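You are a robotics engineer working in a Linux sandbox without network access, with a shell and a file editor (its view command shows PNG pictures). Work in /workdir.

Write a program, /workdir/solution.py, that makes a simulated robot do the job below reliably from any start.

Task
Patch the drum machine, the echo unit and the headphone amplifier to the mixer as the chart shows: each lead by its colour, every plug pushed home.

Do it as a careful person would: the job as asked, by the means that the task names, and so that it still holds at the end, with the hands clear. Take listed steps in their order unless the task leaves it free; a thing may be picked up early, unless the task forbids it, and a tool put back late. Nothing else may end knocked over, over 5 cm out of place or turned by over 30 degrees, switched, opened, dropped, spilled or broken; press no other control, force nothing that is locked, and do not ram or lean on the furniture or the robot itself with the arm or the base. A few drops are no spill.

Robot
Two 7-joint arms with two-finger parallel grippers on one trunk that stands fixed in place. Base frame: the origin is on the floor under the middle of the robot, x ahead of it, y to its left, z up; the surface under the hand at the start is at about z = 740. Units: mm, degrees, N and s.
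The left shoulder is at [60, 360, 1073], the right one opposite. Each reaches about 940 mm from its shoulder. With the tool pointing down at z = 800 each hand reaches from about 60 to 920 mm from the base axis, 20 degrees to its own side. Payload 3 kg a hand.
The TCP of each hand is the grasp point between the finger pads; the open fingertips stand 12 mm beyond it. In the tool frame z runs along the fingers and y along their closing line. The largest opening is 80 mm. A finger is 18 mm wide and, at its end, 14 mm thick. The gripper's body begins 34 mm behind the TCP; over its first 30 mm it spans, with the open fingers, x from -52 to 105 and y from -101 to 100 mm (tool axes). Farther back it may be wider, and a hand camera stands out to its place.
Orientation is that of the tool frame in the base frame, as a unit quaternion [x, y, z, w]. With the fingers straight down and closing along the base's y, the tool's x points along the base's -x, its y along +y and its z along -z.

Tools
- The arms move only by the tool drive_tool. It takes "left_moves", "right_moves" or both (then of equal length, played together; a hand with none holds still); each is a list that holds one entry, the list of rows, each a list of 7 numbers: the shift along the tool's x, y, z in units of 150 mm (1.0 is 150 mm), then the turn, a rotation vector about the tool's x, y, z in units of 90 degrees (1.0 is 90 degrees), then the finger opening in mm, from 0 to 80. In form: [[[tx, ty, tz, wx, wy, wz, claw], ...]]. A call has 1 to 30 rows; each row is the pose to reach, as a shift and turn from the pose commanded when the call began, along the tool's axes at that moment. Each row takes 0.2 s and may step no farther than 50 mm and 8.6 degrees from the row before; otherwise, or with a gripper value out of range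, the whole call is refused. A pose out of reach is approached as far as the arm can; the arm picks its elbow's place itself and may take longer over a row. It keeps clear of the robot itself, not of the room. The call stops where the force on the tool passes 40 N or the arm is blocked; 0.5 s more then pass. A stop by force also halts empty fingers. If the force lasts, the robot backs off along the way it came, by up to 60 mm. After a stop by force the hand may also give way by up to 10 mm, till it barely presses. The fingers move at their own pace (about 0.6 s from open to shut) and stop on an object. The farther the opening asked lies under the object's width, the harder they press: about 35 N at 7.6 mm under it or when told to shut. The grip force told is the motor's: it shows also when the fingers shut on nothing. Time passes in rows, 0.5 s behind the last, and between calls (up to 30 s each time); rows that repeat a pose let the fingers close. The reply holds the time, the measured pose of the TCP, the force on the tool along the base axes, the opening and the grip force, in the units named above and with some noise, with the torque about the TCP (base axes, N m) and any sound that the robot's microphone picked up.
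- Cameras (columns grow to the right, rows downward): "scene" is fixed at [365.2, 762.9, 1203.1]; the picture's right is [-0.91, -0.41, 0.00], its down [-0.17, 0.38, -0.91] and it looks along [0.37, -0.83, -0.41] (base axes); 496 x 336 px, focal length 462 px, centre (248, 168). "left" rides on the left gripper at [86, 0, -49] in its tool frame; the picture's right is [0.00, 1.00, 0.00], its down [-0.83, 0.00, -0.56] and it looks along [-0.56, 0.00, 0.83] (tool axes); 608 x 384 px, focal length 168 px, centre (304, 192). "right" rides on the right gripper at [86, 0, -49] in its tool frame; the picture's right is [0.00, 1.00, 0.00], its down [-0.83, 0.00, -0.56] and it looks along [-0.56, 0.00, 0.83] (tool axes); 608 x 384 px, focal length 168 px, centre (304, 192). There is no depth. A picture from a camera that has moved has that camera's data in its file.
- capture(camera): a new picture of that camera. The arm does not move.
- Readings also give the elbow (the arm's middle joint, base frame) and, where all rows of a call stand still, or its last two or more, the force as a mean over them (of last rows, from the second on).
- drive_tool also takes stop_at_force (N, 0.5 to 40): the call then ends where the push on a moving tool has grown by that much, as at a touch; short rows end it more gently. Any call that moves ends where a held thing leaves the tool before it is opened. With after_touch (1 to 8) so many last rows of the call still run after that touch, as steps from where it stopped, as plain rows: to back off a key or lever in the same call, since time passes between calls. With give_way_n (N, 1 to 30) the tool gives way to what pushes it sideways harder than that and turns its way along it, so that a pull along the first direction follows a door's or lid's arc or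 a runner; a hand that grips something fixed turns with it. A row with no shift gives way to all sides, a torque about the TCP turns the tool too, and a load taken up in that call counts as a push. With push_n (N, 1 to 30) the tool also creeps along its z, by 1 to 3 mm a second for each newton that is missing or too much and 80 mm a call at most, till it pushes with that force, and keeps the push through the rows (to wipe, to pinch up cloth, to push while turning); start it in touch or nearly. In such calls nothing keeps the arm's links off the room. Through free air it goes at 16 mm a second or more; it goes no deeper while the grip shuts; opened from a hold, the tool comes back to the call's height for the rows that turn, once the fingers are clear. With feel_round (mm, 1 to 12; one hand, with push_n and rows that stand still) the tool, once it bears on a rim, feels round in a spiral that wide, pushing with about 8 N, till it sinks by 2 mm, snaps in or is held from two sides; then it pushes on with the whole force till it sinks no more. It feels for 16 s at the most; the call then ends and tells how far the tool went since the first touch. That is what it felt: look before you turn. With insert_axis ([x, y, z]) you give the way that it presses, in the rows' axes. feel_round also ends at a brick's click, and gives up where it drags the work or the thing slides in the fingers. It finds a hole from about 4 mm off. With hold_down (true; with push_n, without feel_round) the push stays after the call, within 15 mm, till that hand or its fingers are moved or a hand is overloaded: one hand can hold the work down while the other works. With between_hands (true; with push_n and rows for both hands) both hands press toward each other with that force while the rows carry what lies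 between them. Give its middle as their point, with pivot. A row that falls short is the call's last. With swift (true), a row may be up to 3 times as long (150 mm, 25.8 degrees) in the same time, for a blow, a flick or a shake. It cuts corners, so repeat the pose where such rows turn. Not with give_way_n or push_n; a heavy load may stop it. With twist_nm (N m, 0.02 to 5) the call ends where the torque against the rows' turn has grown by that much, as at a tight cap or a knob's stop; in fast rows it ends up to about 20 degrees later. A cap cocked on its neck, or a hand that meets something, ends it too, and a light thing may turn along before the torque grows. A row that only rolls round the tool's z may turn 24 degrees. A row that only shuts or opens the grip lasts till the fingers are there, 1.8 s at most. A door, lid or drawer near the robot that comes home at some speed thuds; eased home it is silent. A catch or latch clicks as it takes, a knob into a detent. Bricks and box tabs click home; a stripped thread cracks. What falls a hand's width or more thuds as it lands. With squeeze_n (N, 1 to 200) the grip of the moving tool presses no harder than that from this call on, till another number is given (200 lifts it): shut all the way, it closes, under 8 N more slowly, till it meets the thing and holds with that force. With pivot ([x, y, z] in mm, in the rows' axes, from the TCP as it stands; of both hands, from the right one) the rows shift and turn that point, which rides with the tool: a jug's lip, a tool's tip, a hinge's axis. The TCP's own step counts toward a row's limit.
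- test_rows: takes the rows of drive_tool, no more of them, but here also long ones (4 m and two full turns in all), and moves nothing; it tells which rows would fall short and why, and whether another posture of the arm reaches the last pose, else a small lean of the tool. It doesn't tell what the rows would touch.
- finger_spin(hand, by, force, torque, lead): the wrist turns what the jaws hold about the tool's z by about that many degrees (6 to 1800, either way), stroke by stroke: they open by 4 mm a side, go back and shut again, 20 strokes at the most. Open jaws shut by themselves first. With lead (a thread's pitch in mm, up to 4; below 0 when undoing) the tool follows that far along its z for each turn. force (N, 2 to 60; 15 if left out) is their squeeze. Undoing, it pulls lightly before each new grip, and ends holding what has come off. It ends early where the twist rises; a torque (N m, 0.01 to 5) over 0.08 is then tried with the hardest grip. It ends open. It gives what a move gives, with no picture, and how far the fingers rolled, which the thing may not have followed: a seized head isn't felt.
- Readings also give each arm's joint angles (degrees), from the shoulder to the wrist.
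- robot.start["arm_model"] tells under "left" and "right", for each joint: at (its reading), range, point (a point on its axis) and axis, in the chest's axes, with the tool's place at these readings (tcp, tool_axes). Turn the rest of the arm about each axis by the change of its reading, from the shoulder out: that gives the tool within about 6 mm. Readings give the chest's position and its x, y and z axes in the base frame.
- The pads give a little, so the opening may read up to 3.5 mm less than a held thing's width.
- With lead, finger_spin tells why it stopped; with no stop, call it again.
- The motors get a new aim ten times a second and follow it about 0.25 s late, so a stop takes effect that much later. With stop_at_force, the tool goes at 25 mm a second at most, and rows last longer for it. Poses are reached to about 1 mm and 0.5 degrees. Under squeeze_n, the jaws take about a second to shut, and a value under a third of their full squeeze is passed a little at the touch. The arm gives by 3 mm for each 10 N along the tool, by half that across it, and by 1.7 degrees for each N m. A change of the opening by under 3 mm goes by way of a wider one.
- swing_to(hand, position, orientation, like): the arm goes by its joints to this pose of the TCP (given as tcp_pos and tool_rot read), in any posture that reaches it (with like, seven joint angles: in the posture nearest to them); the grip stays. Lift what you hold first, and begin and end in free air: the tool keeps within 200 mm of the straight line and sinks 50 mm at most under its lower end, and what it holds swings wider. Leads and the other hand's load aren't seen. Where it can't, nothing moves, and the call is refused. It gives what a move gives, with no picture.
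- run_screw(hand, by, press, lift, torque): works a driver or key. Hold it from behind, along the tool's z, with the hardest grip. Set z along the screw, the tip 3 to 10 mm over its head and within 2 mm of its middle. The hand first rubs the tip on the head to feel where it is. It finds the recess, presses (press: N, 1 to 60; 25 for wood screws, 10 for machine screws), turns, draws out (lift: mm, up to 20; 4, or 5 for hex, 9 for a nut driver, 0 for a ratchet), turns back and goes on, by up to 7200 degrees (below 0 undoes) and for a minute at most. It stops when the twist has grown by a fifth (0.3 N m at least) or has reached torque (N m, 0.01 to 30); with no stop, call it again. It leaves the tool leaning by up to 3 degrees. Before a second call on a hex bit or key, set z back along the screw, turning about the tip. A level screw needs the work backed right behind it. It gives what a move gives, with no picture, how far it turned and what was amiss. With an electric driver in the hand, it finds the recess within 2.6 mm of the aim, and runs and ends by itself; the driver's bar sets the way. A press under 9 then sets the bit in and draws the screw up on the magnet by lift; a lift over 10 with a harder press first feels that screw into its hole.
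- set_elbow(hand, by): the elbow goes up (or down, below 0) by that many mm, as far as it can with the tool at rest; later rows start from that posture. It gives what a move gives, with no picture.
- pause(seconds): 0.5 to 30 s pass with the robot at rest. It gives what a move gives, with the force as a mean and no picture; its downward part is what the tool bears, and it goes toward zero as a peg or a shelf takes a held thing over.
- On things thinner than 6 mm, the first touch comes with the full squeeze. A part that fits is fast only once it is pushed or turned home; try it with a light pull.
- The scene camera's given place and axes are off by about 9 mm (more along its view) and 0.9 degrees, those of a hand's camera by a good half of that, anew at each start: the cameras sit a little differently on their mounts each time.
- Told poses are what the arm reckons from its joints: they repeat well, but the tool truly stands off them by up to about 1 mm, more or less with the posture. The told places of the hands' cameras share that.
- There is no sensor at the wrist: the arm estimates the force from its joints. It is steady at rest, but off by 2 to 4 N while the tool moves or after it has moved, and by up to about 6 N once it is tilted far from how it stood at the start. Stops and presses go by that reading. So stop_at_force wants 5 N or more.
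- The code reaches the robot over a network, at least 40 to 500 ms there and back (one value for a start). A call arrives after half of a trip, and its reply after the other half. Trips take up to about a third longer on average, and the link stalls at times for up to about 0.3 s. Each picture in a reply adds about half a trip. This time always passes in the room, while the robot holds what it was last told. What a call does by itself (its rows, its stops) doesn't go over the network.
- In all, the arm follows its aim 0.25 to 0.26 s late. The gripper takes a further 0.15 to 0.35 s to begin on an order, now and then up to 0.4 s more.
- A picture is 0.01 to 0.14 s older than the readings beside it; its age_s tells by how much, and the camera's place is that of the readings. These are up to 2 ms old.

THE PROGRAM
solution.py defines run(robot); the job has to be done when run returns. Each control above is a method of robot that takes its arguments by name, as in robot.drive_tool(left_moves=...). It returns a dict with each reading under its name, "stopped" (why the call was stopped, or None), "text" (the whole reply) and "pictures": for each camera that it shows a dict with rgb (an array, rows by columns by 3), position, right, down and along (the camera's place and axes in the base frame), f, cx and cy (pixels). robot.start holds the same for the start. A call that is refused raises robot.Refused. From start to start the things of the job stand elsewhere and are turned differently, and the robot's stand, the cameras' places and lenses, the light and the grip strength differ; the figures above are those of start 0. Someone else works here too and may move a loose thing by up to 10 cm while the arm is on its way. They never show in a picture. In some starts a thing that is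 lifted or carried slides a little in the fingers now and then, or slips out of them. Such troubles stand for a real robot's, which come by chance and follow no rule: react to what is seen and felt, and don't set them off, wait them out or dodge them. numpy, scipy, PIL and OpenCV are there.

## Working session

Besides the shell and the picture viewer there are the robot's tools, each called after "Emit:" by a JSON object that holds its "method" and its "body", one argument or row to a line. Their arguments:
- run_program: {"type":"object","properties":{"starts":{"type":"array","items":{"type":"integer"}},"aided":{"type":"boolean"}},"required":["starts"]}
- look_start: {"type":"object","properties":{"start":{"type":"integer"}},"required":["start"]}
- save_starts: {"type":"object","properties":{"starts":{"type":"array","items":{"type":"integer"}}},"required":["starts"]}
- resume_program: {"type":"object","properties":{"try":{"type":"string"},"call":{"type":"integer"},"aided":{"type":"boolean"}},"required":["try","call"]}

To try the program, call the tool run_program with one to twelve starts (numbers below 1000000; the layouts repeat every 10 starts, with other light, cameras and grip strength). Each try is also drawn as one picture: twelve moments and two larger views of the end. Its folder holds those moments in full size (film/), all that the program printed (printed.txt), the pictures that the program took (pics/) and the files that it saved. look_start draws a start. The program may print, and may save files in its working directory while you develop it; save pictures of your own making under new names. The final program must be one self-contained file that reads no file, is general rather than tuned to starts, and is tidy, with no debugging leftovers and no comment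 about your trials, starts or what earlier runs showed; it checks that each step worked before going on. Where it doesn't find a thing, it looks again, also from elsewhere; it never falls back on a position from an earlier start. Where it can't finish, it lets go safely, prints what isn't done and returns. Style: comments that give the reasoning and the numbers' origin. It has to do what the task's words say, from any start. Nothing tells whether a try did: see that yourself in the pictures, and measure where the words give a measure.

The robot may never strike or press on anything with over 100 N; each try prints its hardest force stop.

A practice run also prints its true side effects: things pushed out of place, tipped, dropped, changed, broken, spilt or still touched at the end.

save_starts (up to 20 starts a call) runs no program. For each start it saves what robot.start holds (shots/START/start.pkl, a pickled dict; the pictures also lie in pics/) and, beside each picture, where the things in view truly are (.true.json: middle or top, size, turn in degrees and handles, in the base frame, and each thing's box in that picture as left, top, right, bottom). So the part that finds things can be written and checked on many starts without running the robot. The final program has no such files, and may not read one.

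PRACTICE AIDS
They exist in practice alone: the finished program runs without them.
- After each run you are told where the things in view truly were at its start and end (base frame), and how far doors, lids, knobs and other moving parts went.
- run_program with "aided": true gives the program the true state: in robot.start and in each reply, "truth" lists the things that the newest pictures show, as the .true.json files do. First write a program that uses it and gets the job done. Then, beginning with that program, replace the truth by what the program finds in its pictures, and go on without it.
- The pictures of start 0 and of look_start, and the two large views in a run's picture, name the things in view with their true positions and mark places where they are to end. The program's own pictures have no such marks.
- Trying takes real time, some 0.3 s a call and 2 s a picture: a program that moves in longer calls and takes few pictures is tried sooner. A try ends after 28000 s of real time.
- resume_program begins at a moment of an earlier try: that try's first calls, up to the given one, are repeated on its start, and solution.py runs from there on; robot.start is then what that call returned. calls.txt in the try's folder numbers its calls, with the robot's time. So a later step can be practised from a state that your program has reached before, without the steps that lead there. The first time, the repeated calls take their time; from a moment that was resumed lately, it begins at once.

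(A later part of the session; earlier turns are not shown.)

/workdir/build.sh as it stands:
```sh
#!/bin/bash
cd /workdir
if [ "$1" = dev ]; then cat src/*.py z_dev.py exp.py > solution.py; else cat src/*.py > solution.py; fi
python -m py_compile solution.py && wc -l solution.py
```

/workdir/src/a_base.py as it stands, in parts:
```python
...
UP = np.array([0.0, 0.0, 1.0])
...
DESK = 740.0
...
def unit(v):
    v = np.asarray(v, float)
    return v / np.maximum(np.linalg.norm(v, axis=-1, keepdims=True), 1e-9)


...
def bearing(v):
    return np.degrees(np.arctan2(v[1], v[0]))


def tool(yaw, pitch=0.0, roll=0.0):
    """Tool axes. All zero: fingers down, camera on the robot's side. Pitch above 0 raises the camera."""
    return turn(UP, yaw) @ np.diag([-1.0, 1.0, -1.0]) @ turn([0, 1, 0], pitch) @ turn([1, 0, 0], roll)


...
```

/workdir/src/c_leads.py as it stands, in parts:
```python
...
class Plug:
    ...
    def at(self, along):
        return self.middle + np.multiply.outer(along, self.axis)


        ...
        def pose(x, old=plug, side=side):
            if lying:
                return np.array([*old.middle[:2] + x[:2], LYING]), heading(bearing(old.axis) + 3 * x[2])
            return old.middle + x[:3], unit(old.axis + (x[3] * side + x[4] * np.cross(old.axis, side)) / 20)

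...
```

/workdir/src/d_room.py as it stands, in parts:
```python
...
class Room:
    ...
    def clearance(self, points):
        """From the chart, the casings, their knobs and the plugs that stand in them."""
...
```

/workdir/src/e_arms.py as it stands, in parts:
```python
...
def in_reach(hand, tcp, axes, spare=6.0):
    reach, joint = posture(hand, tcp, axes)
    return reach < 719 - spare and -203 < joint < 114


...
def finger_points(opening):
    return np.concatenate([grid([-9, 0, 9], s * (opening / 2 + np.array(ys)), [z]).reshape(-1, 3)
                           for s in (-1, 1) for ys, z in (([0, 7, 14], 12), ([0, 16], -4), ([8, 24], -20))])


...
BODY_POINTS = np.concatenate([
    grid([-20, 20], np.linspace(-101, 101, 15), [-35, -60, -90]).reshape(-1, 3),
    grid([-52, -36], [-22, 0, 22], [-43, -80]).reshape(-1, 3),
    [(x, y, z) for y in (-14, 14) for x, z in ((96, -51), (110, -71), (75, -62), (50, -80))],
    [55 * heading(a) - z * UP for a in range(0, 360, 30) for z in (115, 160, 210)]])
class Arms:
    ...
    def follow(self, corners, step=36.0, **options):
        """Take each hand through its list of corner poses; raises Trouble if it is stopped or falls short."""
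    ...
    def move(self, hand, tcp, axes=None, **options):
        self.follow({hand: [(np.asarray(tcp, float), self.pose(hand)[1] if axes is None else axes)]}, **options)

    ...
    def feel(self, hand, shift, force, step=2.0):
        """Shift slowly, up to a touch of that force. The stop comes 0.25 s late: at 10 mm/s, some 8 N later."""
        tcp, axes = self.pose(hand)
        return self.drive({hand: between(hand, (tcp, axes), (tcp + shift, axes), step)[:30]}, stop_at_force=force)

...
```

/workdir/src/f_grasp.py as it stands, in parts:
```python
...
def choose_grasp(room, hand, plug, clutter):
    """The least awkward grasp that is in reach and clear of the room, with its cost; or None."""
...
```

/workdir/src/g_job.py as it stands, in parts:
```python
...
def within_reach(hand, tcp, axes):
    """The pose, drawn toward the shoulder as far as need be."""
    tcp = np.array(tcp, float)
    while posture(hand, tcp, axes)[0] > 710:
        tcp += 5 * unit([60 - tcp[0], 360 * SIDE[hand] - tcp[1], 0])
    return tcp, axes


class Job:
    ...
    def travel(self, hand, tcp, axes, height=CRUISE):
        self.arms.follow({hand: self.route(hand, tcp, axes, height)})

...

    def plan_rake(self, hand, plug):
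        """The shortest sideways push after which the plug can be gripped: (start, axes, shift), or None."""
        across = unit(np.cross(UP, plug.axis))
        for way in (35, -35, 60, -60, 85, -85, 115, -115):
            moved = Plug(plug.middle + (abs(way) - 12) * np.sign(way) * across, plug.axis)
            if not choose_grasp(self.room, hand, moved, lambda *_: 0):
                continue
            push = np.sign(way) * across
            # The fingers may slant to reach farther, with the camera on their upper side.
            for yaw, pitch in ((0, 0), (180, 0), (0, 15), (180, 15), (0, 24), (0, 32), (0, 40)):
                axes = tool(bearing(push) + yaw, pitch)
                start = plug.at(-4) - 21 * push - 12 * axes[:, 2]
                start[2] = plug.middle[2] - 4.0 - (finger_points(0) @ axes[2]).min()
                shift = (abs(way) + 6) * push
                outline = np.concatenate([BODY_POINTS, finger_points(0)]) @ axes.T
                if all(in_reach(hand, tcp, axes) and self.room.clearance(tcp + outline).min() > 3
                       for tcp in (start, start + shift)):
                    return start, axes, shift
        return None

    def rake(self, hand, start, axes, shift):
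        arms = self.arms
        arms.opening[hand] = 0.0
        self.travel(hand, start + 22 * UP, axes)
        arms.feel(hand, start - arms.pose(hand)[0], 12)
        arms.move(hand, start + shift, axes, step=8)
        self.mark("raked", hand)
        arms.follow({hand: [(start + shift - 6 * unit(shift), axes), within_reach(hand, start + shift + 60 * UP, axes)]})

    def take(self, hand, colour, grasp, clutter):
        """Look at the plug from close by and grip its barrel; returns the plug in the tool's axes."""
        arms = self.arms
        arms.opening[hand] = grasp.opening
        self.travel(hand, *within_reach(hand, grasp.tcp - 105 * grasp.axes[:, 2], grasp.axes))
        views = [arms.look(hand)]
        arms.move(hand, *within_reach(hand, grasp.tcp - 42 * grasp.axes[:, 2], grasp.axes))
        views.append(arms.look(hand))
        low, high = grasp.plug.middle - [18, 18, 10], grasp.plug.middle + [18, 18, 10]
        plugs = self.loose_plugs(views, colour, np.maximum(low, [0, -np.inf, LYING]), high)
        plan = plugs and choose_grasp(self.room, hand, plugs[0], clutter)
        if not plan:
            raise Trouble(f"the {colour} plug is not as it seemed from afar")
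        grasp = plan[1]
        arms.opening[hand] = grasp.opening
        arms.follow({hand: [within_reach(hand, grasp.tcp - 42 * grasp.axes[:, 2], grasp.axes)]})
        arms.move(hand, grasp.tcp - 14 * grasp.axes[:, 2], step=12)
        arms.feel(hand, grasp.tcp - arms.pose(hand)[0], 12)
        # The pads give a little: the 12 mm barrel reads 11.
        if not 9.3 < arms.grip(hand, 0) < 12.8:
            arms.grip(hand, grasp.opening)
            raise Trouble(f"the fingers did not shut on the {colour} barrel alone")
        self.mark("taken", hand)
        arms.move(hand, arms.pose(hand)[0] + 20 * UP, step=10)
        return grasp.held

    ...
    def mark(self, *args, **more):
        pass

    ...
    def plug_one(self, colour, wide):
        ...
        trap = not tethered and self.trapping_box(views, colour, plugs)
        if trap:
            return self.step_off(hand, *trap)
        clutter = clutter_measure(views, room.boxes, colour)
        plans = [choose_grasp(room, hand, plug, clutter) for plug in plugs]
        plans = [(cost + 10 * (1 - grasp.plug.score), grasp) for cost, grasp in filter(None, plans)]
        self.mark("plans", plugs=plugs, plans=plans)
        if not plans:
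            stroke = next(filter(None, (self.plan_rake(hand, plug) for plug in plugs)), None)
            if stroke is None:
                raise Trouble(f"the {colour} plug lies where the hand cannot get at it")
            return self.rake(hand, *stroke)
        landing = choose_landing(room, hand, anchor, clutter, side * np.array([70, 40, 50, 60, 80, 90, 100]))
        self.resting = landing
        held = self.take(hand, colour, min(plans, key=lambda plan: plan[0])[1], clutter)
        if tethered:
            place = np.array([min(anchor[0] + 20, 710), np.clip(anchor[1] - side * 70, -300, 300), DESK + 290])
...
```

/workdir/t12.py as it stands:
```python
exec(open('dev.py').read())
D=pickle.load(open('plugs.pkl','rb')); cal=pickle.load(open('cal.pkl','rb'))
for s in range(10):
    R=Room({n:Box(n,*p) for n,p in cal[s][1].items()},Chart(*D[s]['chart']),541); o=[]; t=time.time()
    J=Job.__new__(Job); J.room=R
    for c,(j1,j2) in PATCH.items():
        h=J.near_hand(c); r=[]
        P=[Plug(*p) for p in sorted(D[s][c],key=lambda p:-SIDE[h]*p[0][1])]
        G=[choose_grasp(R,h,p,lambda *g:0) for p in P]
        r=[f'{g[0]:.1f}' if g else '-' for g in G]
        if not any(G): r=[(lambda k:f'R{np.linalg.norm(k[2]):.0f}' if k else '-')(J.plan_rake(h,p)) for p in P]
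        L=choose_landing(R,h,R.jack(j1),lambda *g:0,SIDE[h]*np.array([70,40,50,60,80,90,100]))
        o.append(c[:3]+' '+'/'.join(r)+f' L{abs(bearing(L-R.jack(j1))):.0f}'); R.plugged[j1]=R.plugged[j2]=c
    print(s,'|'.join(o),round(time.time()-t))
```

```bash
cd /workdir; python - <<'E'
s=open('/workdir/src/g_job.py').read()
a=s.index('    def plan_rake'); b=s.index('    def take(')
s=s[:a]+'''    def rake(self, hand, start, axes, shift):
        arms = self.arms
        arms.opening[hand] = 0.0
        self.travel(hand, *within_reach(hand, start - 24 * axes[:, 2], axes))
        arms.feel(hand, start - arms.pose(hand)[0], 6, step=1.5)
        end = arms.pose(hand)[0] + shift + 0.5 * UP
        arms.move(hand, end, axes, step=8)
        self.mark("raked", hand)
        arms.follow({hand: [(end - 12 * unit(shift) + 3 * UP, axes), within_reach(hand, end + 60 * UP, axes)]}, step=14)

'''+s[b:]
s=s.replace('''next(filter(None, (self.plan_rake(hand, plug) for plug in plugs)), None)''','''choose_stroke(room, hand, plugs[:2])''')
open('/workdir/src/g_job.py','w').write(s)
s=open('/workdir/src/f_grasp.py').read()
s+='''

def choose_stroke(room, hand, plugs):
    """A sideways stroke of the shut fingers that brings a plug to where it can be gripped: (start, axes, shift)."""
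    def stroke(point, push, way, height):
        # The fingers may slant to reach farther, with the camera on their upper side.
        for yaw, pitch in ((0, 0), (180, 0), (0, 15), (180, 15), (0, 24), (0, 32), (0, 40)):
            axes = tool(bearing(push) + yaw, pitch)
            start = point - 20 * push - 12 * axes[:, 2]
            start[2] = height - (finger_points(0) @ axes[2]).min()
            outline = np.concatenate([BODY_POINTS, finger_points(0)]) @ axes.T
            if all(in_reach(hand, tcp, axes) and room.clearance(tcp + outline).min() > 3
                   for tcp in (start, start + way * push)):
                return start, axes, way * push
        return None

    for way, sign, plug in itertools.product((25, 50, 75, 100), (1, -1), plugs):
        push = sign * unit(np.cross(UP, plug.axis))
        found = stroke(plug.at(-4), push, way + 10, plug.middle[2] - 4)
        if found and choose_grasp(room, hand, Plug(plug.middle + (way - 8) * push, plug.axis), lambda *_: 0):
            return found
    # Past the arm's reach, the plug follows its cable. That is thin, so the fingertips brush the desk.
    for along, way, plug in itertools.product((-50, -80, -115, -150), (95, 70), plugs):
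        push = unit(np.cross(UP, plug.axis))
        push *= -np.sign(push[0])
        found = stroke(plug.at(along) - 5 * push, push, way, DESK - 3)
        if found:
            return found
    return None
'''
open('/workdir/src/f_grasp.py','w').write(s)
s=open('/workdir/t12.py').read()
s=s.replace("[(lambda k:f'R{np.linalg.norm(k[2]):.0f}' if k else '-')(J.plan_rake(h,p)) for p in P]","[str([k.round().tolist() for k in (choose_stroke(R,h,P) or [])[::2]])]").replace("range(10)","(0,4,5,7,8,9)")
open('/workdir/t12.py','w').write(s)
E
python t12.py; ./build.sh dev
```

```text
0 yel [[868.0, 39.0, 752.0], [-66.0, 24.0, -0.0]] L50|red 0.5/- L50|gre 1.9/- L40|ora 0.0/4.8 L40|blu 0.0/3.7 L50|pur 0.0/2.0 L40|pin 0.0/2.6 L100|bla 3.1/- L100 3
4 yel 0.0/3.1 L50|red 0.0/3.1 L50|gre [[932.0, 275.0, 752.0], [-69.0, 12.0, 0.0]] L80|ora 0.0/5.1 L40|blu 0.0/2.4 L40|pur 1.1/- L40|pin 0.0/2.2 L100|bla 4.4/7.7 L100 4
5 yel 0.0/- L50|red 0.0/- L50|gre [[923.0, 198.0, 757.0], [-59.0, 13.0, 0.0]] L80|ora 0.0/- L40|blu 0.0/- L90|pur 0.9/4.1 L90|pin 0.0/1.9 L100|bla -/8.6 L90 2
7 yel 0.7/- L50|red 0.0/- L50|gre 0.0/4.5 L90|ora 0.0/- L40|blu [] L60|pur 0.1/2.0 L40|pin 0.0/0.4 L100|bla [[886.0, -199.0, 757.0], [-35.0, -4.0, 0.0]] L90 3
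8 yel 0.0/1.9 L40|red 0.0/- L40|gre 0.7/- L80|ora 0.0/- L40|blu 0.0/2.6 L60|pur 0.0/1.8 L50|pin 0.0/5.1 L100|bla [[892.0, -164.0, 757.0], [-60.0, -2.0, 0.0]] L90 3
9 yel 0.0/- L50|red 0.0/- L40|gre [[896.0, 196.0, 757.0], [-60.0, -1.0, 0.0]] L90|ora 0.0/- L40|blu 0.0/6.7 L60|pur 0.0/1.4 L40|pin 0.0/1.9 L100|bla 3.1/0.2 L100 2
1303 solution.py
```

Emit:
{"method": "run_program", "body": {
  "starts": [0,1,4,7,8,6],
  "aided": true
}}

```text
start 0: the program crashed; ended at 438 s after 308 calls; force stops 1, the hardest at 40 N; side effects: none; picture: runs/013_start0/film.png
truly, at the start (base frame, mm): red patch lead middle [716.0, 115.0, 743.0]; red jack plug middle [669.0, 277.0, 747.0], turned 109.0 degrees; red jack plug middle [763.0, -48.0, 746.0], turned -1.0 degrees; orange patch lead middle [800.0, 170.0, 743.0]; orange jack plug middle [803.0, 339.0, 746.0], turned 178.0 degrees; orange jack plug middle [797.0, 1.0, 746.0], turned 0.0 degrees; yellow patch lead middle [871.0, 90.0, 745.0]; yellow jack plug middle [928.0, 249.0, 746.0], turned 165.0 degrees; yellow jack plug middle [811.0, -69.0, 746.0], turned -19.0 degrees; green patch lead middle [870.0, 127.0, 743.0]; green jack plug middle [871.0, 293.0, 746.0], turned -21.0 degrees; green jack plug middle [860.0, -39.0, 746.0], turned -47.0 degrees; blue patch lead middle [767.0, -347.0, 744.0]; blue jack plug middle [749.0, -179.0, 746.0], turned -178.0 degrees; blue jack plug middle [783.0, -515.0, 746.0], turned -6.0 degrees; purple patch lead middle [766.0, -368.0, 743.0]
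truly, at the end (base frame, mm): red patch lead middle [716.0, 115.0, 743.0]; red jack plug middle [669.0, 277.0, 747.0], turned 109.0 degrees; red jack plug middle [763.0, -48.0, 746.0], turned 24.0 degrees; orange patch lead middle [795.0, 170.0, 743.0]; orange jack plug middle [803.0, 339.0, 746.0], turned -176.0 degrees; orange jack plug middle [780.0, 2.0, 746.0], turned -138.0 degrees; yellow patch lead middle [734.0, 17.0, 863.0]; yellow jack plug middle [696.0, 74.0, 797.0], turned 40.0 degrees; yellow jack plug middle [691.0, -55.0, 801.0], turned 85.0 degrees; green patch lead middle [870.0, 126.0, 743.0]; green jack plug middle [871.0, 294.0, 746.0], turned -26.0 degrees; green jack plug middle [860.0, -39.0, 746.0], turned -104.0 degrees; blue patch lead middle [767.0, -347.0, 744.0]; blue jack plug middle [749.0, -179.0, 746.0], turned -178.0 degrees; blue jack plug middle [783.0, -515.0, 746.0], turned -6.0 degrees; purple patch lead middle [766.0, -368.0, 743.0]
. 387. 920.]
  [v067_l_trouble t=366 c=236 w=80.1 F=[-1.2, -0.4, 1.9]]
  [v068_r_trouble t=366 c=236 w=50.4 F=[-1.4, -0.8, 1.7]]
The left hand was held up on its way clear: the left hand fell short of [ 784.  112. 1035.]
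== red KICK wide=True t=375 c=245 v=68
red lead: the left hand fell short of [776.  14. 920.]
  [v072_l_trouble t=383 c=252 w=80.1 F=[-1.9, -1.6, 0.8]]
  [v073_r_trouble t=383 c=252 w=60.3 F=[-0.9, -1.7, 1.4]]
The left hand was held up on its way clear: the left hand fell short of [786. 107. 990.]
== red KICK wide=True t=392 c=261 v=73
red lead: the left hand fell short of [790. 387. 920.]
  [v074_l_trouble t=393 c=262 w=80.1 F=[-3.5, -0.6, 0.9]]
  [v075_r_trouble t=393 c=262 w=80.1 F=[-2.5, -1.5, 0.9]]
The left hand was held up on its way clear: the left hand fell short of [ 785.  110. 1017.]
== red KICK wide=True t=402 c=271 v=75
red lead: the left hand fell short of [790. 387. 920.]
  [v076_l_trouble t=403 c=272 w=80.1 F=[-1.6, -0.8, 0.9]]
  [v077_r_trouble t=403 c=272 w=80.1 F=[-2.0, 0.4, 1.6]]
The left hand was held up on its way clear: the left hand fell short of [ 785.  114. 1039.]
== red KICK wide=True t=411 c=281 v=77
red lead: the left hand fell short of [776.  14. 920.]
  [v081_l_trouble t=419 c=288 w=80.1 F=[-1.4, -0.1, 1.2]]
  [v082_r_trouble t=419 c=288 w=80.1 F=[-0.4, -0.6, 3.3]]
The left hand was held up on its way clear: the left hand fell short of [785. 106. 989.]
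== red KICK wide=True t=428 c=297 v=82
red lead: the left hand fell short of [790. 387. 920.]
  [v083_l_trouble t=429 c=298 w=80.1 F=[-1.8, -0.3, 0.7]]
  [v084_r_trouble t=429 c=298 w=80.1 F=[-1.3, 0.0, 0.8]]
The left hand was held up on its way clear: the left hand fell short of [ 785.  109. 1017.]
Traceback (most recent call last):
  File "solution.py", line 1302, in run
    job.patch(colour)
    ~~~~~~~~~^^^^^^^^
  File "solution.py", line 1220, in patch
    self.park(self.near_hand(colour))
    ~~~~~~~~~^^^^^^^^^^^^^^^^^^^^^^^^
  File "solution.py", line 882, in park
    self.arms.follow({hand: self.parking(hand)})
    ~~~~~~~~~~~~~~~~^^^^^^^^^^^^^^^^^^^^^^^^^^^^
  File "solution.py", line 680, in follow
    raise Trouble(f"the {hand} hand fell short of {poses[-1][0].round()}")
<run_path>.Trouble: the left hand fell short of [ 480.  450. 1080.]

start 1: the program ran to its end; ended at 2996 s after 1852 calls; force stops 0; side effects: mix red lead a on the floor; mix red lead b on the floor; picture: runs/013_start1/film.png
truly, at the start (base frame, mm): red jack plug middle [673.0, 257.0, 747.0], turned 104.0 degrees; red jack plug middle [742.0, -74.0, 746.0], turned 22.0 degrees; orange patch lead middle [751.0, 181.0, 743.0]; orange jack plug middle [721.0, 348.0, 746.0], turned -171.0 degrees; orange jack plug middle [781.0, 15.0, 746.0], turned 30.0 degrees; yellow patch lead middle [791.0, 172.0, 743.0]; yellow jack plug middle [759.0, 338.0, 746.0], turned -170.0 degrees; yellow jack plug middle [823.0, 6.0, 746.0], turned 12.0 degrees; green patch lead middle [870.0, 151.0, 743.0]; green jack plug middle [878.0, 320.0, 746.0], turned -179.0 degrees; green jack plug middle [862.0, -17.0, 746.0], turned 177.0 degrees; blue patch lead middle [757.0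, -365.0, 743.0]; blue jack plug middle [749.0, -196.0, 746.0], turned 2.0 degrees; blue jack plug middle [765.0, -534.0, 746.0], turned -19.0 degrees; purple patch lead middle [806.0, -343.0, 743.0]; purple jack plug middle [810.0, -174.0, 746.0], turned 15.0 degrees
truly, at the end (base frame, mm): red patch lead middle [366.0, 574.0, 5.0]; orange patch lead middle [683.0, 34.0, 860.0]; orange jack plug middle [639.0, 97.0, 796.0], turned -87.0 degrees; orange jack plug middle [642.0, -5.0, 801.0], turned 137.0 degrees; yellow patch lead middle [727.0, -15.0, 856.0]; yellow jack plug middle [676.0, 49.0, 796.0], turned -95.0 degrees; yellow jack plug middle [685.0, -50.0, 801.0], turned 93.0 degrees; green patch lead middle [681.0, 20.0, 856.0]; green jack plug middle [633.0, 55.0, 796.0], turned 90.0 degrees; green jack plug middle [642.0, -50.0, 801.0], turned 135.0 degrees; blue patch lead middle [710.0, -385.0, 777.0]; blue jack plug middle [807.0, -262.0, 748.0], turned -51.0 degrees; blue jack plug middle [712.0, -515.0, 749.0], turned -135.0 degrees; purple patch lead middle [721.0, -318.0, 784.0]; purple jack plug middle [791.0, -210.0, 749.0], turned -60.0 degrees; purple jack plug middle [773.0, -450.0, 750.0], turned -142.0 degrees
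0.64; plans 1.6 [ 741.3 -600.2  753.5] [   0.   -0.    0. -130.]; t=2748 c=1698
black lead: the right hand fell short of [ 741. -600.  858.]
  [v535_l_trouble t=2762 c=1700 w=59.8 F=[0.7, -2.1, -2.8]]
  [v536_r_trouble t=2762 c=1700 w=25.9 F=[-0.6, 1.8, 0.7]]
The right hand was held up on its way clear: the right hand fell short of [ 742. -585. 1050.]
== black RIGHT wide=True t=2770 c=1709 v=536
  plugs [ 741.2 -600.   746. ] b-138 z0.00 s0.89; [ 715.5 -436.3  777.9] b12 z-0.02 s0.64; [ 541.2 -367.3  785.6] b96 z-0.60 s0.62; plans 1.6 [ 741.2 -600.   753.5] [   0.   -0.    0. -130.]; 4.9 [ 541.1 -366.9  788.9] [-20.  -2.   0.  96.]; t=2805 c=1734
black lead: the right hand fell short of [ 741. -600.  858.]
  [v549_l_trouble t=2819 c=1736 w=69.8 F=[0.2, 0.1, -1.5]]
  [v550_r_trouble t=2819 c=1736 w=26.2 F=[-1.5, 0.6, 1.4]]
The right hand was held up on its way clear: the right hand fell short of [ 743. -584. 1050.]
== black RIGHT wide=True t=2827 c=1745 v=550
  plugs [ 741.5 -600.   746. ] b-138 z0.00 s0.88; [ 540.1 -511.4  780.3] b-98 z-0.71 s0.66; [ 715.4 -436.4  778. ] b13 z-0.02 s0.64; plans 1.7 [ 741.5 -600.   753.5] [   0.   -0.    0. -130.]; 4.3 [ 539.9 -512.5  783.3] [ 30.  -4.   0. -98.]; t=2862 c=1770
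black lead: the right hand fell short of [ 741. -600.  858.]
  [v563_l_trouble t=2877 c=1772 w=80.0 F=[0.7, -1.8, -0.9]]
  [v564_r_trouble t=2877 c=1772 w=25.9 F=[-1.8, 0.6, 1.0]]
The right hand was held up on its way clear: the right hand fell short of [ 742. -584. 1050.]
== black RIGHT wide=True t=2885 c=1781 v=564
  plugs [ 741.5 -600.   746. ] b-138 z0.00 s0.89; [ 715.9 -436.5  777.6] b12 z-0.04 s0.64; plans 1.5 [ 741.5 -600.   753.5] [   0.   -0.    0. -130.]; t=2920 c=1806
black lead: the right hand fell short of [ 741. -600.  858.]
  [v577_l_trouble t=2934 c=1808 w=80.0 F=[0.9, -1.2, -2.2]]
  [v578_r_trouble t=2934 c=1808 w=25.9 F=[-0.5, 0.3, 1.4]]
The right hand was held up on its way clear: the right hand fell short of [ 742. -585. 1051.]
== black RIGHT wide=True t=2942 c=1817 v=578
  step_off right headphone amp 80.0
black lead: the headphone amp stands on a lead and has no plug to lift it by
  [v591_l_trouble t=2978 c=1842 w=80.0 F=[0.1, -2.3, -1.2]]
  [v592_r_trouble t=2978 c=1842 w=80.0 F=[0.2, -0.6, 1.0]]
OPEN [('drum machine', 'KICK'), ('mixer', 'CH 1'), ('echo unit', 'IN'), ('mixer', 'SEND'), ('echo unit', 'OUT'), ('mixer', 'RETURN'), ('headphone amp', 'LEFT'), ('mixer', 'LEFT'), ('headphone amp', 'RIGHT'), ('mixer', 'RIGHT')] 2995.7

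start 4: the program ran to its end; ended at 1924 s after 1114 calls; force stops 0; side effects: none; picture: runs/013_start4/film.png
truly, at the start (base frame, mm): red patch lead middle [758.0, 233.0, 743.0]; red jack plug middle [756.0, 402.0, 746.0], turned 179.0 degrees; red jack plug middle [761.0, 64.0, 746.0], turned 179.0 degrees; orange patch lead middle [796.0, 239.0, 743.0]; orange jack plug middle [796.0, 408.0, 746.0], turned 179.0 degrees; orange jack plug middle [796.0, 70.0, 746.0], turned 1.0 degrees; yellow patch lead middle [836.0, 221.0, 743.0]; yellow jack plug middle [842.0, 390.0, 746.0], turned 178.0 degrees; yellow jack plug middle [831.0, 52.0, 746.0], turned -1.0 degrees; green patch lead middle [901.0, 194.0, 743.0]; green jack plug middle [931.0, 360.0, 746.0], turned 173.0 degrees; green jack plug middle [872.0, 27.0, 746.0], turned 170.0 degrees; blue patch lead middle [758.0, -248.0, 744.0]; blue jack plug middle [764.0, -79.0, 746.0], turned 167.0 degrees; blue jack plug middle [762.0, -417.0, 746.0], turned -72.0 degrees; purple patch lead middle [790.0, -187.0, 743.0]
truly, at the end (base frame, mm): red patch lead middle [750.0, 136.0, 828.0]; red jack plug middle [716.0, 215.0, 797.0], turned -108.0 degrees; red jack plug middle [696.0, 90.0, 801.0], turned 85.0 degrees; orange patch lead middle [708.0, 143.0, 853.0]; orange jack plug middle [674.0, 222.0, 796.0], turned -92.0 degrees; orange jack plug middle [653.0, 93.0, 801.0], turned 131.0 degrees; yellow patch lead middle [742.0, 91.0, 844.0]; yellow jack plug middle [710.0, 174.0, 796.0], turned -98.0 degrees; yellow jack plug middle [692.0, 45.0, 801.0], turned 130.0 degrees; green patch lead middle [703.0, 121.0, 852.0]; green jack plug middle [667.0, 181.0, 796.0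], turned 86.0 degrees; green jack plug middle [649.0, 49.0, 801.0], turned 85.0 degrees; blue patch lead middle [729.0, -114.0, 842.0]; blue jack plug middle [684.0, -50.0, 801.0], turned 40.0 degrees; blue jack plug middle [679.0, -186.0, 796.0], turned -91.0 degrees; purple patch lead middle [683.0, -105.0, 843.0]
ped in row 2 (right hand): it sank and bears again, or i SNAP t=1669 c=922
  push [ 1.5 -0.6 -0.4] [2.3, 1.7, -0.2] stopped in row 4 (right hand): the force on the tool changed  t=1671 c=923
  [v161_r_left t=1675 c=926 w=20.5 F=[2.5, 1.2, 1.0]]
== black RIGHT wide=False t=1675 c=928 v=161
  plugs [ 831.  -655.1  757. ] b75 z-0.39 s0.67; plans 6.5 [ 830.7 -654.1  759.8] [-21.  -6.   0.  84.]; t=1680 c=932
black lead: the black plug is not as it seemed from afar
  [v166_l_trouble t=1688 c=936 w=29.5 F=[1.5, -0.4, -1.6]]
  [v167_r_trouble t=1688 c=936 w=26.5 F=[0.7, 1.3, -0.3]]
== black RIGHT wide=True t=1701 c=945 v=167
black lead: the right hand fell short of [780. -95. 980.]
  [v177_l_trouble t=1728 c=964 w=39.5 F=[1.7, 0.4, -1.3]]
  [v178_r_trouble t=1728 c=964 w=80.0 F=[0.6, 2.3, -0.4]]
The right hand was held up on its way clear: the right hand fell short of [ 780. -111. 1050.]
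== black RIGHT wide=True t=1738 c=973 v=178
black lead: the right hand fell short of [780. -95. 980.]
  [v188_l_trouble t=1765 c=992 w=49.5 F=[1.5, -0.8, -1.2]]
  [v189_r_trouble t=1765 c=992 w=80.0 F=[0.2, 2.4, 0.1]]
The right hand was held up on its way clear: the right hand fell short of [ 781. -109. 1051.]
== black RIGHT wide=True t=1774 c=1001 v=189
black lead: the right hand fell short of [780. -95. 980.]
  [v199_l_trouble t=1802 c=1020 w=59.5 F=[0.4, -1.3, -0.9]]
  [v200_r_trouble t=1802 c=1020 w=80.0 F=[1.4, 1.9, 0.0]]
The right hand was held up on its way clear: the right hand fell short of [ 779. -107. 1049.]
== black RIGHT wide=True t=1811 c=1029 v=200
black lead: the right hand fell short of [780. -95. 980.]
  [v210_l_trouble t=1839 c=1048 w=69.5 F=[1.3, -1.8, -1.6]]
  [v211_r_trouble t=1839 c=1048 w=80.0 F=[2.1, 1.4, 0.3]]
The right hand was held up on its way clear: the right hand fell short of [ 780. -109. 1050.]
== black RIGHT wide=True t=1849 c=1057 v=211
black lead: the right hand fell short of [780. -95. 980.]
  [v221_l_trouble t=1876 c=1076 w=79.5 F=[2.3, -1.8, -2.1]]
  [v222_r_trouble t=1876 c=1076 w=80.0 F=[0.6, 2.0, 0.2]]
The right hand was held up on its way clear: the right hand fell short of [ 780. -109. 1051.]
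== black RIGHT wide=True t=1885 c=1085 v=222
black lead: the right hand fell short of [780. -95. 980.]
  [v232_l_trouble t=1912 c=1104 w=79.5 F=[0.6, -1.3, -1.2]]
  [v233_r_trouble t=1912 c=1104 w=80.0 F=[1.2, 1.5, -0.5]]
The right hand was held up on its way clear: the right hand fell short of [ 779. -109. 1049.]
OPEN [('mixer', 'RIGHT')] 1924.3

start 7: the program ran to its end; ended at 2896 s after 1704 calls; force stops 0; side effects: none; picture: runs/013_start7/film.png
truly, at the start (base frame, mm): red patch lead middle [738.0, 54.0, 743.0]; red jack plug middle [725.0, 222.0, 746.0], turned -177.0 degrees; red jack plug middle [752.0, -114.0, 746.0], turned -177.0 degrees; orange patch lead middle [791.0, 72.0, 744.0]; orange jack plug middle [811.0, 237.0, 746.0], turned -126.0 degrees; orange jack plug middle [795.0, -97.0, 746.0], turned -3.0 degrees; yellow patch lead middle [846.0, 72.0, 743.0]; yellow jack plug middle [848.0, 241.0, 746.0], turned 179.0 degrees; yellow jack plug middle [845.0, -97.0, 746.0], turned 1.0 degrees; green patch lead middle [791.0, 141.0, 743.0]; green jack plug middle [770.0, 308.0, 746.0], turned -54.0 degrees; green jack plug middle [817.0, -25.0, 746.0], turned -148.0 degrees; blue patch lead middle [728.0, -418.0, 743.0]; blue jack plug middle [736.0, -249.0, 746.0], turned -3.0 degrees; blue jack plug middle [721.0, -586.0, 746.0], turned -24.0 degrees; purple patch lead middle [787.0, -401.0, 743.0]
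truly, at the end (base frame, mm): red patch lead middle [722.0, 20.0, 864.0]; red jack plug middle [691.0, 62.0, 796.0], turned -40.0 degrees; red jack plug middle [685.0, -55.0, 801.0], turned -88.0 degrees; orange patch lead middle [698.0, 8.0, 850.0]; orange jack plug middle [648.0, 60.0, 796.0], turned -85.0 degrees; orange jack plug middle [642.0, -55.0, 801.0], turned 137.0 degrees; yellow patch lead middle [742.0, -58.0, 812.0]; yellow jack plug middle [693.0, 20.0, 796.0], turned -86.0 degrees; yellow jack plug middle [674.0, -109.0, 796.0], turned -134.0 degrees; green patch lead middle [696.0, -52.0, 847.0]; green jack plug middle [650.0, 18.0, 796.0], turned -86.0 degrees; green jack plug middle [642.0, -100.0, 801.0], turned 135.0 degrees; blue patch lead middle [780.0, -438.0, 745.0]; blue jack plug middle [753.0, -292.0, 746.0], turned 28.0 degrees; blue jack plug middle [703.0, -552.0, 747.0], turned -16.0 degrees; purple patch lead middle [709.0, -374.0, 775.0]
trouble t=2539 c=1489 w=11.0 F=[1.0, 0.5, 0.7]]
== black RIGHT wide=True t=2562 c=1500 v=446
  plugs [ 728.  -696.9  746. ] b-68 z0.00 s0.90; [ 534.2 -417.   746. ] b-91 z0.00 s0.69; plans 1.1 [ 728.  -696.9  753.5] [  0.  -0.   0. -68.]; t=2590 c=1524
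black lead: the left hand fell short of [ 745. -174. 1105.]
  [v461_l_trouble t=2624 c=1537 w=29.8 F=[1.6, -3.2, -2.2]]
  [v462_r_trouble t=2624 c=1537 w=10.7 F=[2.1, 2.2, -0.1]]
== black RIGHT wide=True t=2647 c=1548 v=462
  plugs [ 722.5 -632.6  746. ] b-111 z0.00 s0.87; [ 731.6 -390.   746. ] b147 z0.00 s0.78; [ 534.1 -426.5  746. ] b-90 z0.00 s0.69; plans 1.3 [ 722.5 -632.6  753.5] [   0.   -0.    0. -111.]; 5.1 [ 732.4 -389.7  756.6] [   2.   11.   -0. -212.]; t=2677 c=1572
black lead: the right hand fell short of [ 761. -202. 1103.]
  [v477_l_trouble t=2703 c=1582 w=39.8 F=[0.3, -0.9, -0.6]]
  [v478_r_trouble t=2703 c=1582 w=10.7 F=[1.0, 0.8, -1.3]]
== black RIGHT wide=True t=2719 c=1592 v=478
  plugs [ 723.9 -640.1  746. ] b-121 z0.00 s0.88; [ 806.3 -385.3  746. ] b118 z0.00 s0.75; [ 534.2 -392.4  746. ] b89 z0.00 s0.74; plans 1.2 [ 723.9 -640.1  753.5] [   0.   -0.    0. -121.]; 6.1 [ 806.6 -385.7  754.9] [   8.    6.   -0. -234.]; t=2750 c=1616
black lead: the black plug is not as it seemed from afar
  [v493_l_trouble t=2764 c=1620 w=49.8 F=[-0.3, -1.0, -0.1]]
  [v494_r_trouble t=2764 c=1620 w=22.3 F=[0.9, 1.3, -0.6]]
== black RIGHT wide=True t=2778 c=1629 v=494
  plugs [ 723.9 -640.3  746. ] b-121 z0.00 s0.89; [ 808.5 -389.7  746. ] b-55 z0.00 s0.69; plans 1.1 [ 723.9 -640.3  753.5] [   0.   -0.    0. -121.]; 6.3 [ 808.5 -389.7  753.5] [  0.  -0.   0. -47.]; t=2808 c=1653
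black lead: the black plug is not as it seemed from afar
  [v509_l_trouble t=2822 c=1657 w=59.8 F=[0.6, -1.1, -0.5]]
  [v510_r_trouble t=2822 c=1657 w=22.0 F=[2.5, 1.4, 0.5]]
== black RIGHT wide=True t=2836 c=1666 v=510
  plugs [ 724.  -640.2  746. ] b-121 z0.00 s0.89; [ 808.3 -389.4  746. ] b-54 z0.00 s0.69; [ 534.1 -412.9  746. ] b-90 z0.00 s0.68; plans 1.1 [ 724.  -640.2  753.5] [   0.   -0.    0. -121.]; 6.4 [ 808.3 -389.4  753.5] [  0.  -0.   0. -46.]; t=2868 c=1690
black lead: the black plug is not as it seemed from afar
  [v525_l_trouble t=2881 c=1694 w=69.8 F=[0.2, -1.1, -0.7]]
  [v526_r_trouble t=2881 c=1694 w=21.6 F=[2.8, 1.8, -0.8]]
OPEN [('echo unit', 'IN'), ('mixer', 'SEND'), ('echo unit', 'OUT'), ('mixer', 'RETURN'), ('headphone amp', 'LEFT'), ('mixer', 'LEFT'), ('headphone amp', 'RIGHT'), ('mixer', 'RIGHT')] 2896.3

start 8: the program ran to its end; ended at 2880 s after 1569 calls; force stops 0; side effects: none; picture: runs/013_start8/film.png
truly, at the start (base frame, mm): red patch lead middle [730.0, 147.0, 743.0]; red jack plug middle [717.0, 316.0, 746.0], turned -166.0 degrees; red jack plug middle [742.0, -21.0, 746.0], turned 6.0 degrees; orange patch lead middle [807.0, 110.0, 744.0]; orange jack plug middle [804.0, 279.0, 746.0], turned -89.0 degrees; orange jack plug middle [811.0, -59.0, 746.0], turned -165.0 degrees; yellow patch lead middle [808.0, 192.0, 743.0]; yellow jack plug middle [785.0, 360.0, 746.0], turned -171.0 degrees; yellow jack plug middle [831.0, 25.0, 746.0], turned -41.0 degrees; green patch lead middle [855.0, 102.0, 743.0]; green jack plug middle [855.0, 271.0, 746.0], turned -177.0 degrees; green jack plug middle [855.0, -67.0, 746.0], turned 180.0 degrees; blue patch lead middle [746.0, -341.0, 743.0];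 blue jack plug middle [763.0, -173.0, 746.0], turned -6.0 degrees; blue jack plug middle [728.0, -509.0, 746.0], turned -28.0 degrees; purple patch lead middle [793.0, -382.0, 743.0]
truly, at the end (base frame, mm): red patch lead middle [731.0, 41.0, 840.0]; red jack plug middle [683.0, 113.0, 796.0], turned -96.0 degrees; red jack plug middle [685.0, -5.0, 801.0], turned 91.0 degrees; orange patch lead middle [689.0, 47.0, 848.0]; orange jack plug middle [640.0, 117.0, 796.0], turned -50.0 degrees; orange jack plug middle [642.0, -5.0, 801.0], turned 91.0 degrees; yellow patch lead middle [706.0, -12.0, 813.0]; yellow jack plug middle [679.0, 71.0, 796.0], turned -95.0 degrees; yellow jack plug middle [685.0, -50.0, 802.0], turned 92.0 degrees; green patch lead middle [687.0, 7.0, 850.0]; green jack plug middle [636.0, 75.0, 796.0], turned -95.0 degrees; green jack plug middle [642.0, -50.0, 801.0], turned 136.0 degrees; blue patch lead middle [702.0, -334.0, 788.0]; blue jack plug middle [707.0, -488.0, 758.0], turned -110.0 degrees; purple patch lead middle [679.0, -360.0, 788.0]; purple jack plug middle [702.0, -230.0, 784.0], turned 13.0 degrees
746. ] b92 z0.00 s0.94; [ 886.5 -493.3  746. ] b-88 z0.00 s0.91; plans t=2498 c=1344
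  rake right [ 891.5 -163.9  756.9] [ 0.5  0.  -0.8] [-59.9  -2.5   0. ]
  [v417_r_raked t=2515 c=1348 w=0.0 F=[3.4, 1.2, 8.3]]
== black RIGHT wide=False t=2518 c=1351 v=417
  plugs [ 818.7 -166.6  746. ] b107 z0.00 s0.94; [ 886.3 -491.6  746. ] b-87 z0.00 s0.89; plans 1.4 [ 818.7 -166.6  753.5] [  0.  -0.   0. 115.]; t=2533 c=1360
black lead: the right hand fell short of [ 819. -167.  858.]
  [v422_l_trouble t=2539 c=1361 w=80.1 F=[1.8, 0.1, 0.5]]
  [v423_r_trouble t=2539 c=1361 w=25.8 F=[-0.9, -1.7, 0.9]]
The right hand was held up on its way clear: the right hand fell short of [ 807. -177. 1050.]
== black RIGHT wide=True t=2551 c=1370 v=423
  step_off right echo unit 14.0
black lead: the echo unit stands on a lead and has no plug to lift it by
  [v436_l_trouble t=2587 c=1394 w=80.1 F=[1.6, -0.1, 0.8]]
  [v437_r_trouble t=2587 c=1394 w=79.8 F=[0.4, -2.7, 1.7]]
== black RIGHT wide=True t=2605 c=1403 v=437
  step_off right echo unit 15.0
black lead: the echo unit stands on a lead and has no plug to lift it by
  [v450_l_trouble t=2639 c=1427 w=80.1 F=[0.5, -0.1, 0.4]]
  [v451_r_trouble t=2639 c=1427 w=79.8 F=[-0.5, -2.0, 1.6]]
== black RIGHT wide=True t=2659 c=1436 v=451
  step_off right echo unit 15.0
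black lead: the echo unit stands on a lead and has no plug to lift it by
  [v464_l_trouble t=2694 c=1460 w=80.1 F=[1.6, 0.8, 0.6]]
  [v465_r_trouble t=2694 c=1460 w=79.8 F=[0.9, -2.2, 2.5]]
== black RIGHT wide=True t=2714 c=1469 v=465
  step_off right echo unit 15.0
black lead: the echo unit stands on a lead and has no plug to lift it by
  [v478_l_trouble t=2749 c=1493 w=80.1 F=[1.9, 0.1, -0.5]]
  [v479_r_trouble t=2749 c=1493 w=79.8 F=[1.1, -0.2, 1.9]]
== black RIGHT wide=True t=2769 c=1502 v=479
  step_off right headphone amp 10.0
black lead: the headphone amp stands on a lead and has no plug to lift it by
  [v492_l_trouble t=2804 c=1526 w=80.1 F=[1.0, -0.3, -0.8]]
  [v493_r_trouble t=2804 c=1526 w=79.8 F=[1.0, -1.7, 1.9]]
== black RIGHT wide=True t=2824 c=1535 v=493
  step_off right echo unit 25.0
black lead: the echo unit stands on a lead and has no plug to lift it by
  [v506_l_trouble t=2858 c=1559 w=80.1 F=[0.5, -1.0, 1.1]]
  [v507_r_trouble t=2858 c=1559 w=79.8 F=[-1.0, -1.1, 0.5]]
OPEN [('echo unit', 'IN'), ('mixer', 'SEND'), ('echo unit', 'OUT'), ('mixer', 'RETURN'), ('headphone amp', 'LEFT'), ('mixer', 'LEFT'), ('headphone amp', 'RIGHT'), ('mixer', 'RIGHT')] 2879.8

start 6: the program ran to its end; ended at 2817 s after 1649 calls; force stops 1, the hardest at 40 N; side effects: none; picture: runs/013_start6/film.png
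truly, at the start (base frame, mm): red patch lead middle [765.0, 168.0, 743.0]; red jack plug middle [765.0, 337.0, 746.0], turned 178.0 degrees; red jack plug middle [766.0, -1.0, 746.0], turned 178.0 degrees; orange patch lead middle [783.0, 88.0, 743.0]; orange jack plug middle [792.0, 257.0, 746.0], turned 176.0 degrees; orange jack plug middle [773.0, -80.0, 746.0], turned -2.0 degrees; yellow patch lead middle [812.0, 189.0, 743.0]; yellow jack plug middle [807.0, 358.0, 746.0], turned -179.0 degrees; yellow jack plug middle [816.0, 20.0, 746.0], turned 3.0 degrees; green patch lead middle [874.0, 150.0, 743.0]; green jack plug middle [874.0, 319.0, 746.0], turned -177.0 degrees; green jack plug middle [873.0, -19.0, 746.0], turned 179.0 degrees; blue patch lead middle [770.0, -332.0, 744.0]; blue jack plug middle [769.0, -163.0, 746.0], turned 26.0 degrees; blue jack plug middle [777.0, -501.0, 746.0], turned -86.0 degrees; purple patch lead middle [799.0, -326.0, 743.0]
truly, at the end (base frame, mm): red patch lead middle [745.0, 39.0, 843.0]; red jack plug middle [699.0, 113.0, 796.0], turned -97.0 degrees; red jack plug middle [697.0, -7.0, 801.0], turned 92.0 degrees; orange patch lead middle [702.0, 47.0, 849.0]; orange jack plug middle [656.0, 119.0, 796.0], turned -97.0 degrees; orange jack plug middle [654.0, -8.0, 801.0], turned 137.0 degrees; yellow patch lead middle [744.0, 2.0, 846.0]; yellow jack plug middle [693.0, 71.0, 796.0], turned -96.0 degrees; yellow jack plug middle [698.0, -52.0, 801.0], turned 137.0 degrees; green patch lead middle [698.0, 20.0, 845.0]; green jack plug middle [651.0, 77.0, 796.0], turned -97.0 degrees; green jack plug middle [655.0, -53.0, 801.0], turned -135.0 degrees; blue patch lead middle [796.0, -324.0, 743.0];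 blue jack plug middle [771.0, -160.0, 746.0], turned 96.0 degrees; blue jack plug middle [781.0, -491.0, 746.0], turned -7.0 degrees; purple patch lead middle [648.0, -371.0, 788.0]

  [v445_l_trouble t=2434 c=1430 w=30.0 F=[-2.5, 2.1, 2.2]]
  [v446_r_trouble t=2434 c=1430 w=10.9 F=[-0.9, -1.3, 0.6]]
== black RIGHT wide=True t=2457 c=1441 v=446
  plugs [ 624.2 -612.8  746. ] b-90 z0.00 s0.74; [ 534.9 -455.6  746. ] b90 z0.00 s0.72; [ 534.9 -348.7  746. ] b89 z0.00 s0.71; plans 2.6 [ 624.2 -612.8  753.5] [  0.  -0.   0. -90.]; 3.2 [ 534.9 -455.6  753.5] [ 0. -0.  0. 82.]; t=2489 c=1465
black lead: the left hand fell short of [ 745. -174. 1106.]
  [v461_l_trouble t=2528 c=1479 w=30.0 F=[-2.6, 2.0, 1.4]]
  [v462_r_trouble t=2528 c=1479 w=10.9 F=[-2.0, 0.6, 1.3]]
== black RIGHT wide=True t=2552 c=1490 v=462
  plugs [ 622.6 -599.1  745.3] b-143 z-0.22 s0.87; [ 534.9 -347.4  746. ] b89 z0.00 s0.72; [ 535.  -454.9  746. ] b89 z0.00 s0.71; plans 1.4 [ 622.2 -599.4  754.9] [   6.   -8.    0. -143.]; 3.3 [ 535.  -454.9  753.5] [ 0. -0.  0. 81.]; t=2585 c=1514
black lead: the right hand fell short of [ 778. -202. 1109.]
  [v477_l_trouble t=2615 c=1525 w=39.8 F=[0.2, -0.5, -0.3]]
  [v478_r_trouble t=2615 c=1525 w=10.9 F=[-2.8, -1.0, 1.2]]
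== black RIGHT wide=True t=2640 c=1537 v=478
  plugs [ 855.4 -529.7  746. ] b-128 z0.00 s0.85; [ 728.  -470.5  746. ] b-111 z0.00 s0.78; plans 4.8 [ 728.6 -470.7  755.2] [   1.    4.   -0. -111.]; t=2672 c=1561
black lead: the black plug is not as it seemed from afar
  [v493_l_trouble t=2686 c=1565 w=49.9 F=[-0.6, -0.4, -0.4]]
  [v494_r_trouble t=2686 c=1565 w=21.4 F=[-2.0, -1.9, 0.3]]
== black RIGHT wide=True t=2701 c=1574 v=494
  plugs [ 855.9 -529.9  746. ] b-128 z0.00 s0.84; [ 728.4 -470.4  746. ] b-111 z0.00 s0.78; [ 535.3 -347.8  746. ] b89 z0.00 s0.73; plans 4.6 [ 729.  -470.7  755.2] [   1.    4.   -0. -111.]; t=2732 c=1598
black lead: the black plug is not as it seemed from afar
  [v509_l_trouble t=2745 c=1602 w=60.1 F=[-0.7, -0.6, -1.8]]
  [v510_r_trouble t=2745 c=1602 w=21.8 F=[-1.4, -2.4, 1.0]]
== black RIGHT wide=True t=2759 c=1611 v=510
  plugs [ 855.9 -529.9  746. ] b-127 z0.00 s0.85; [ 728.2 -470.7  746. ] b-111 z0.00 s0.78; [ 535.4 -347.9  746. ] b89 z0.00 s0.72; plans 4.8 [ 728.8 -471.   755.2] [   1.    4.   -0. -111.]; t=2789 c=1635
black lead: the black plug is not as it seemed from afar
  [v525_l_trouble t=2802 c=1639 w=80.0 F=[-1.7, 1.2, 0.2]]
  [v526_r_trouble t=2802 c=1639 w=22.2 F=[-1.8, -0.3, 1.1]]
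OPEN [('echo unit', 'IN'), ('mixer', 'SEND'), ('echo unit', 'OUT'), ('mixer', 'RETURN'), ('headphone amp', 'LEFT'), ('mixer', 'LEFT'), ('headphone amp', 'RIGHT'), ('mixer', 'RIGHT')] 2816.8
```

```bash
cd /workdir; cat > tr.py <<'E'
import sys,re,glob,os
# condensed log: one line per plug_one
for d in sorted(glob.glob(f'runs/{sys.argv[1]}*')):
    f=d+'/log.txt' if os.path.exists(d+'/log.txt') else d+'/printed.txt'
    out=[];cur=None
    for l in open(f):
        l=l.rstrip()
        if l.startswith('=='):
            m=re.match(r'== (\w+) (.*) wide=(\w)\w+ t=(\d+) c=(\d+) v=(\d+)',l); cur=[f'{m[1][:3]}>{m[2]} c{m[5]} v{m[6]}']; out.append(cur)
        elif cur is None: continue
        elif l.startswith('  push'): cur.append('S' if 'SNAP' in l else 'p')
        elif l.startswith(('  rake','  step_off')): cur.append(l.split()[0])
        elif l.startswith('  !'): cur.append(l.strip()[:40])
        elif not l.startswith(' '): cur.append(l.split(': ',1)[-1][:75])
    print(d, 'clean:',sum(c[1:]==['p','S'] for c in out))
    bad=[' '.join(c) for c in out if c[1:]!=['p','S']]
    for b in bad[:int(sys.argv[2]) if len(sys.argv)>2 else 99]: print('   ',b[:200])
E
python tr.py 013 7
```

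```text
runs/013_start0 clean: 0
    yel>HAT c25 v16 the yellow plug lies where the hand cannot get at it
    yel>HAT c42 v22 rake stopped in row 2 (left hand): the force on the tool passed its limit at 40 
    yel>HAT c83 v37 p S p
    yel>CH 3 c162 v53 p S p
    red>KICK c209 v59 the left hand fell short of [776.  14. 920.] the left hand fell short of [785. 106. 990.]
    red>KICK c225 v64 the left hand fell short of [790. 387. 920.] the left hand fell short of [ 785.  109. 1016.]
    red>KICK c235 v66 the left hand fell short of [790. 387. 920.] the left hand fell short of [ 784.  112. 1035.]
runs/013_start1 clean: 4
    red>KICK c128 v30 step_off
    red>KICK c152 v37 step_off
    red>KICK c176 v44 step_off
    red>KICK c200 v51 KICK of the drum machine is not in sight
    red>KICK c261 v62 KICK of the drum machine is not in sight
    red>KICK c330 v81 KICK of the drum machine is not in sight ! heard: thud 676.6
    red>KICK c407 v100 KICK of the drum machine is not in sight
runs/013_start4 clean: 8
    red>KICK c138 v30 p S p
    red>CH 1 c194 v38 p S p
    gre>TOM c242 v44 rake the left hand fell short of [869. 287. 768.]
    gre>TOM c264 v50 rake stopped in row 8 (left hand): the arm was blocked (forearm on something out
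    gre>TOM c302 v64 p S p
    ora>SNARE c420 v86 p S the left hand fell short of [664. 223. 832.]
    blu>SEND c599 v117 p S the right hand fell short of [672. -49. 836.]
runs/013_start6 clean: 0
    yel>HAT c25 v16 p S p
    yel>CH 3 c76 v24 rake
    yel>CH 3 c86 v27 p S p
    red>KICK c138 v33 p S p
    red>CH 1 c189 v41 p S p
    gre>TOM c238 v47 p S p
    gre>CH 4 c295 v55 p p p p S p
runs/013_start7 clean: 2
    yel>CH 3 c74 v24 rake
    red>KICK c133 v33 p S p
    red>CH 1 c190 v41 p S p
    gre>TOM c239 v47 p S p
    gre>CH 4 c296 v55 rake
    gre>CH 4 c306 v58 p S p
    ora>SNARE c354 v64 p S p
runs/013_start8 clean: 8
    yel>CH 3 c76 v24 the left hand fell short of [ 761.    3. 1037.]
    blu>IN c484 v86 the left hand fell short of [ 744. -174. 1106.]
    blu>IN c516 v94 step_off the headphone amp stands on a lead and has no plug to lift it by
    blu>IN c549 v108 step_off the headphone amp stands on a lead and has no plug to lift it by
    blu>IN c582 v122 step_off the headphone amp stands on a lead and has no plug to lift it by
    blu>IN c615 v136 step_off the headphone amp stands on a lead and has no plug to lift it by
    blu>IN c648 v150 step_off the headphone amp stands on a lead and has no plug to lift it by
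```

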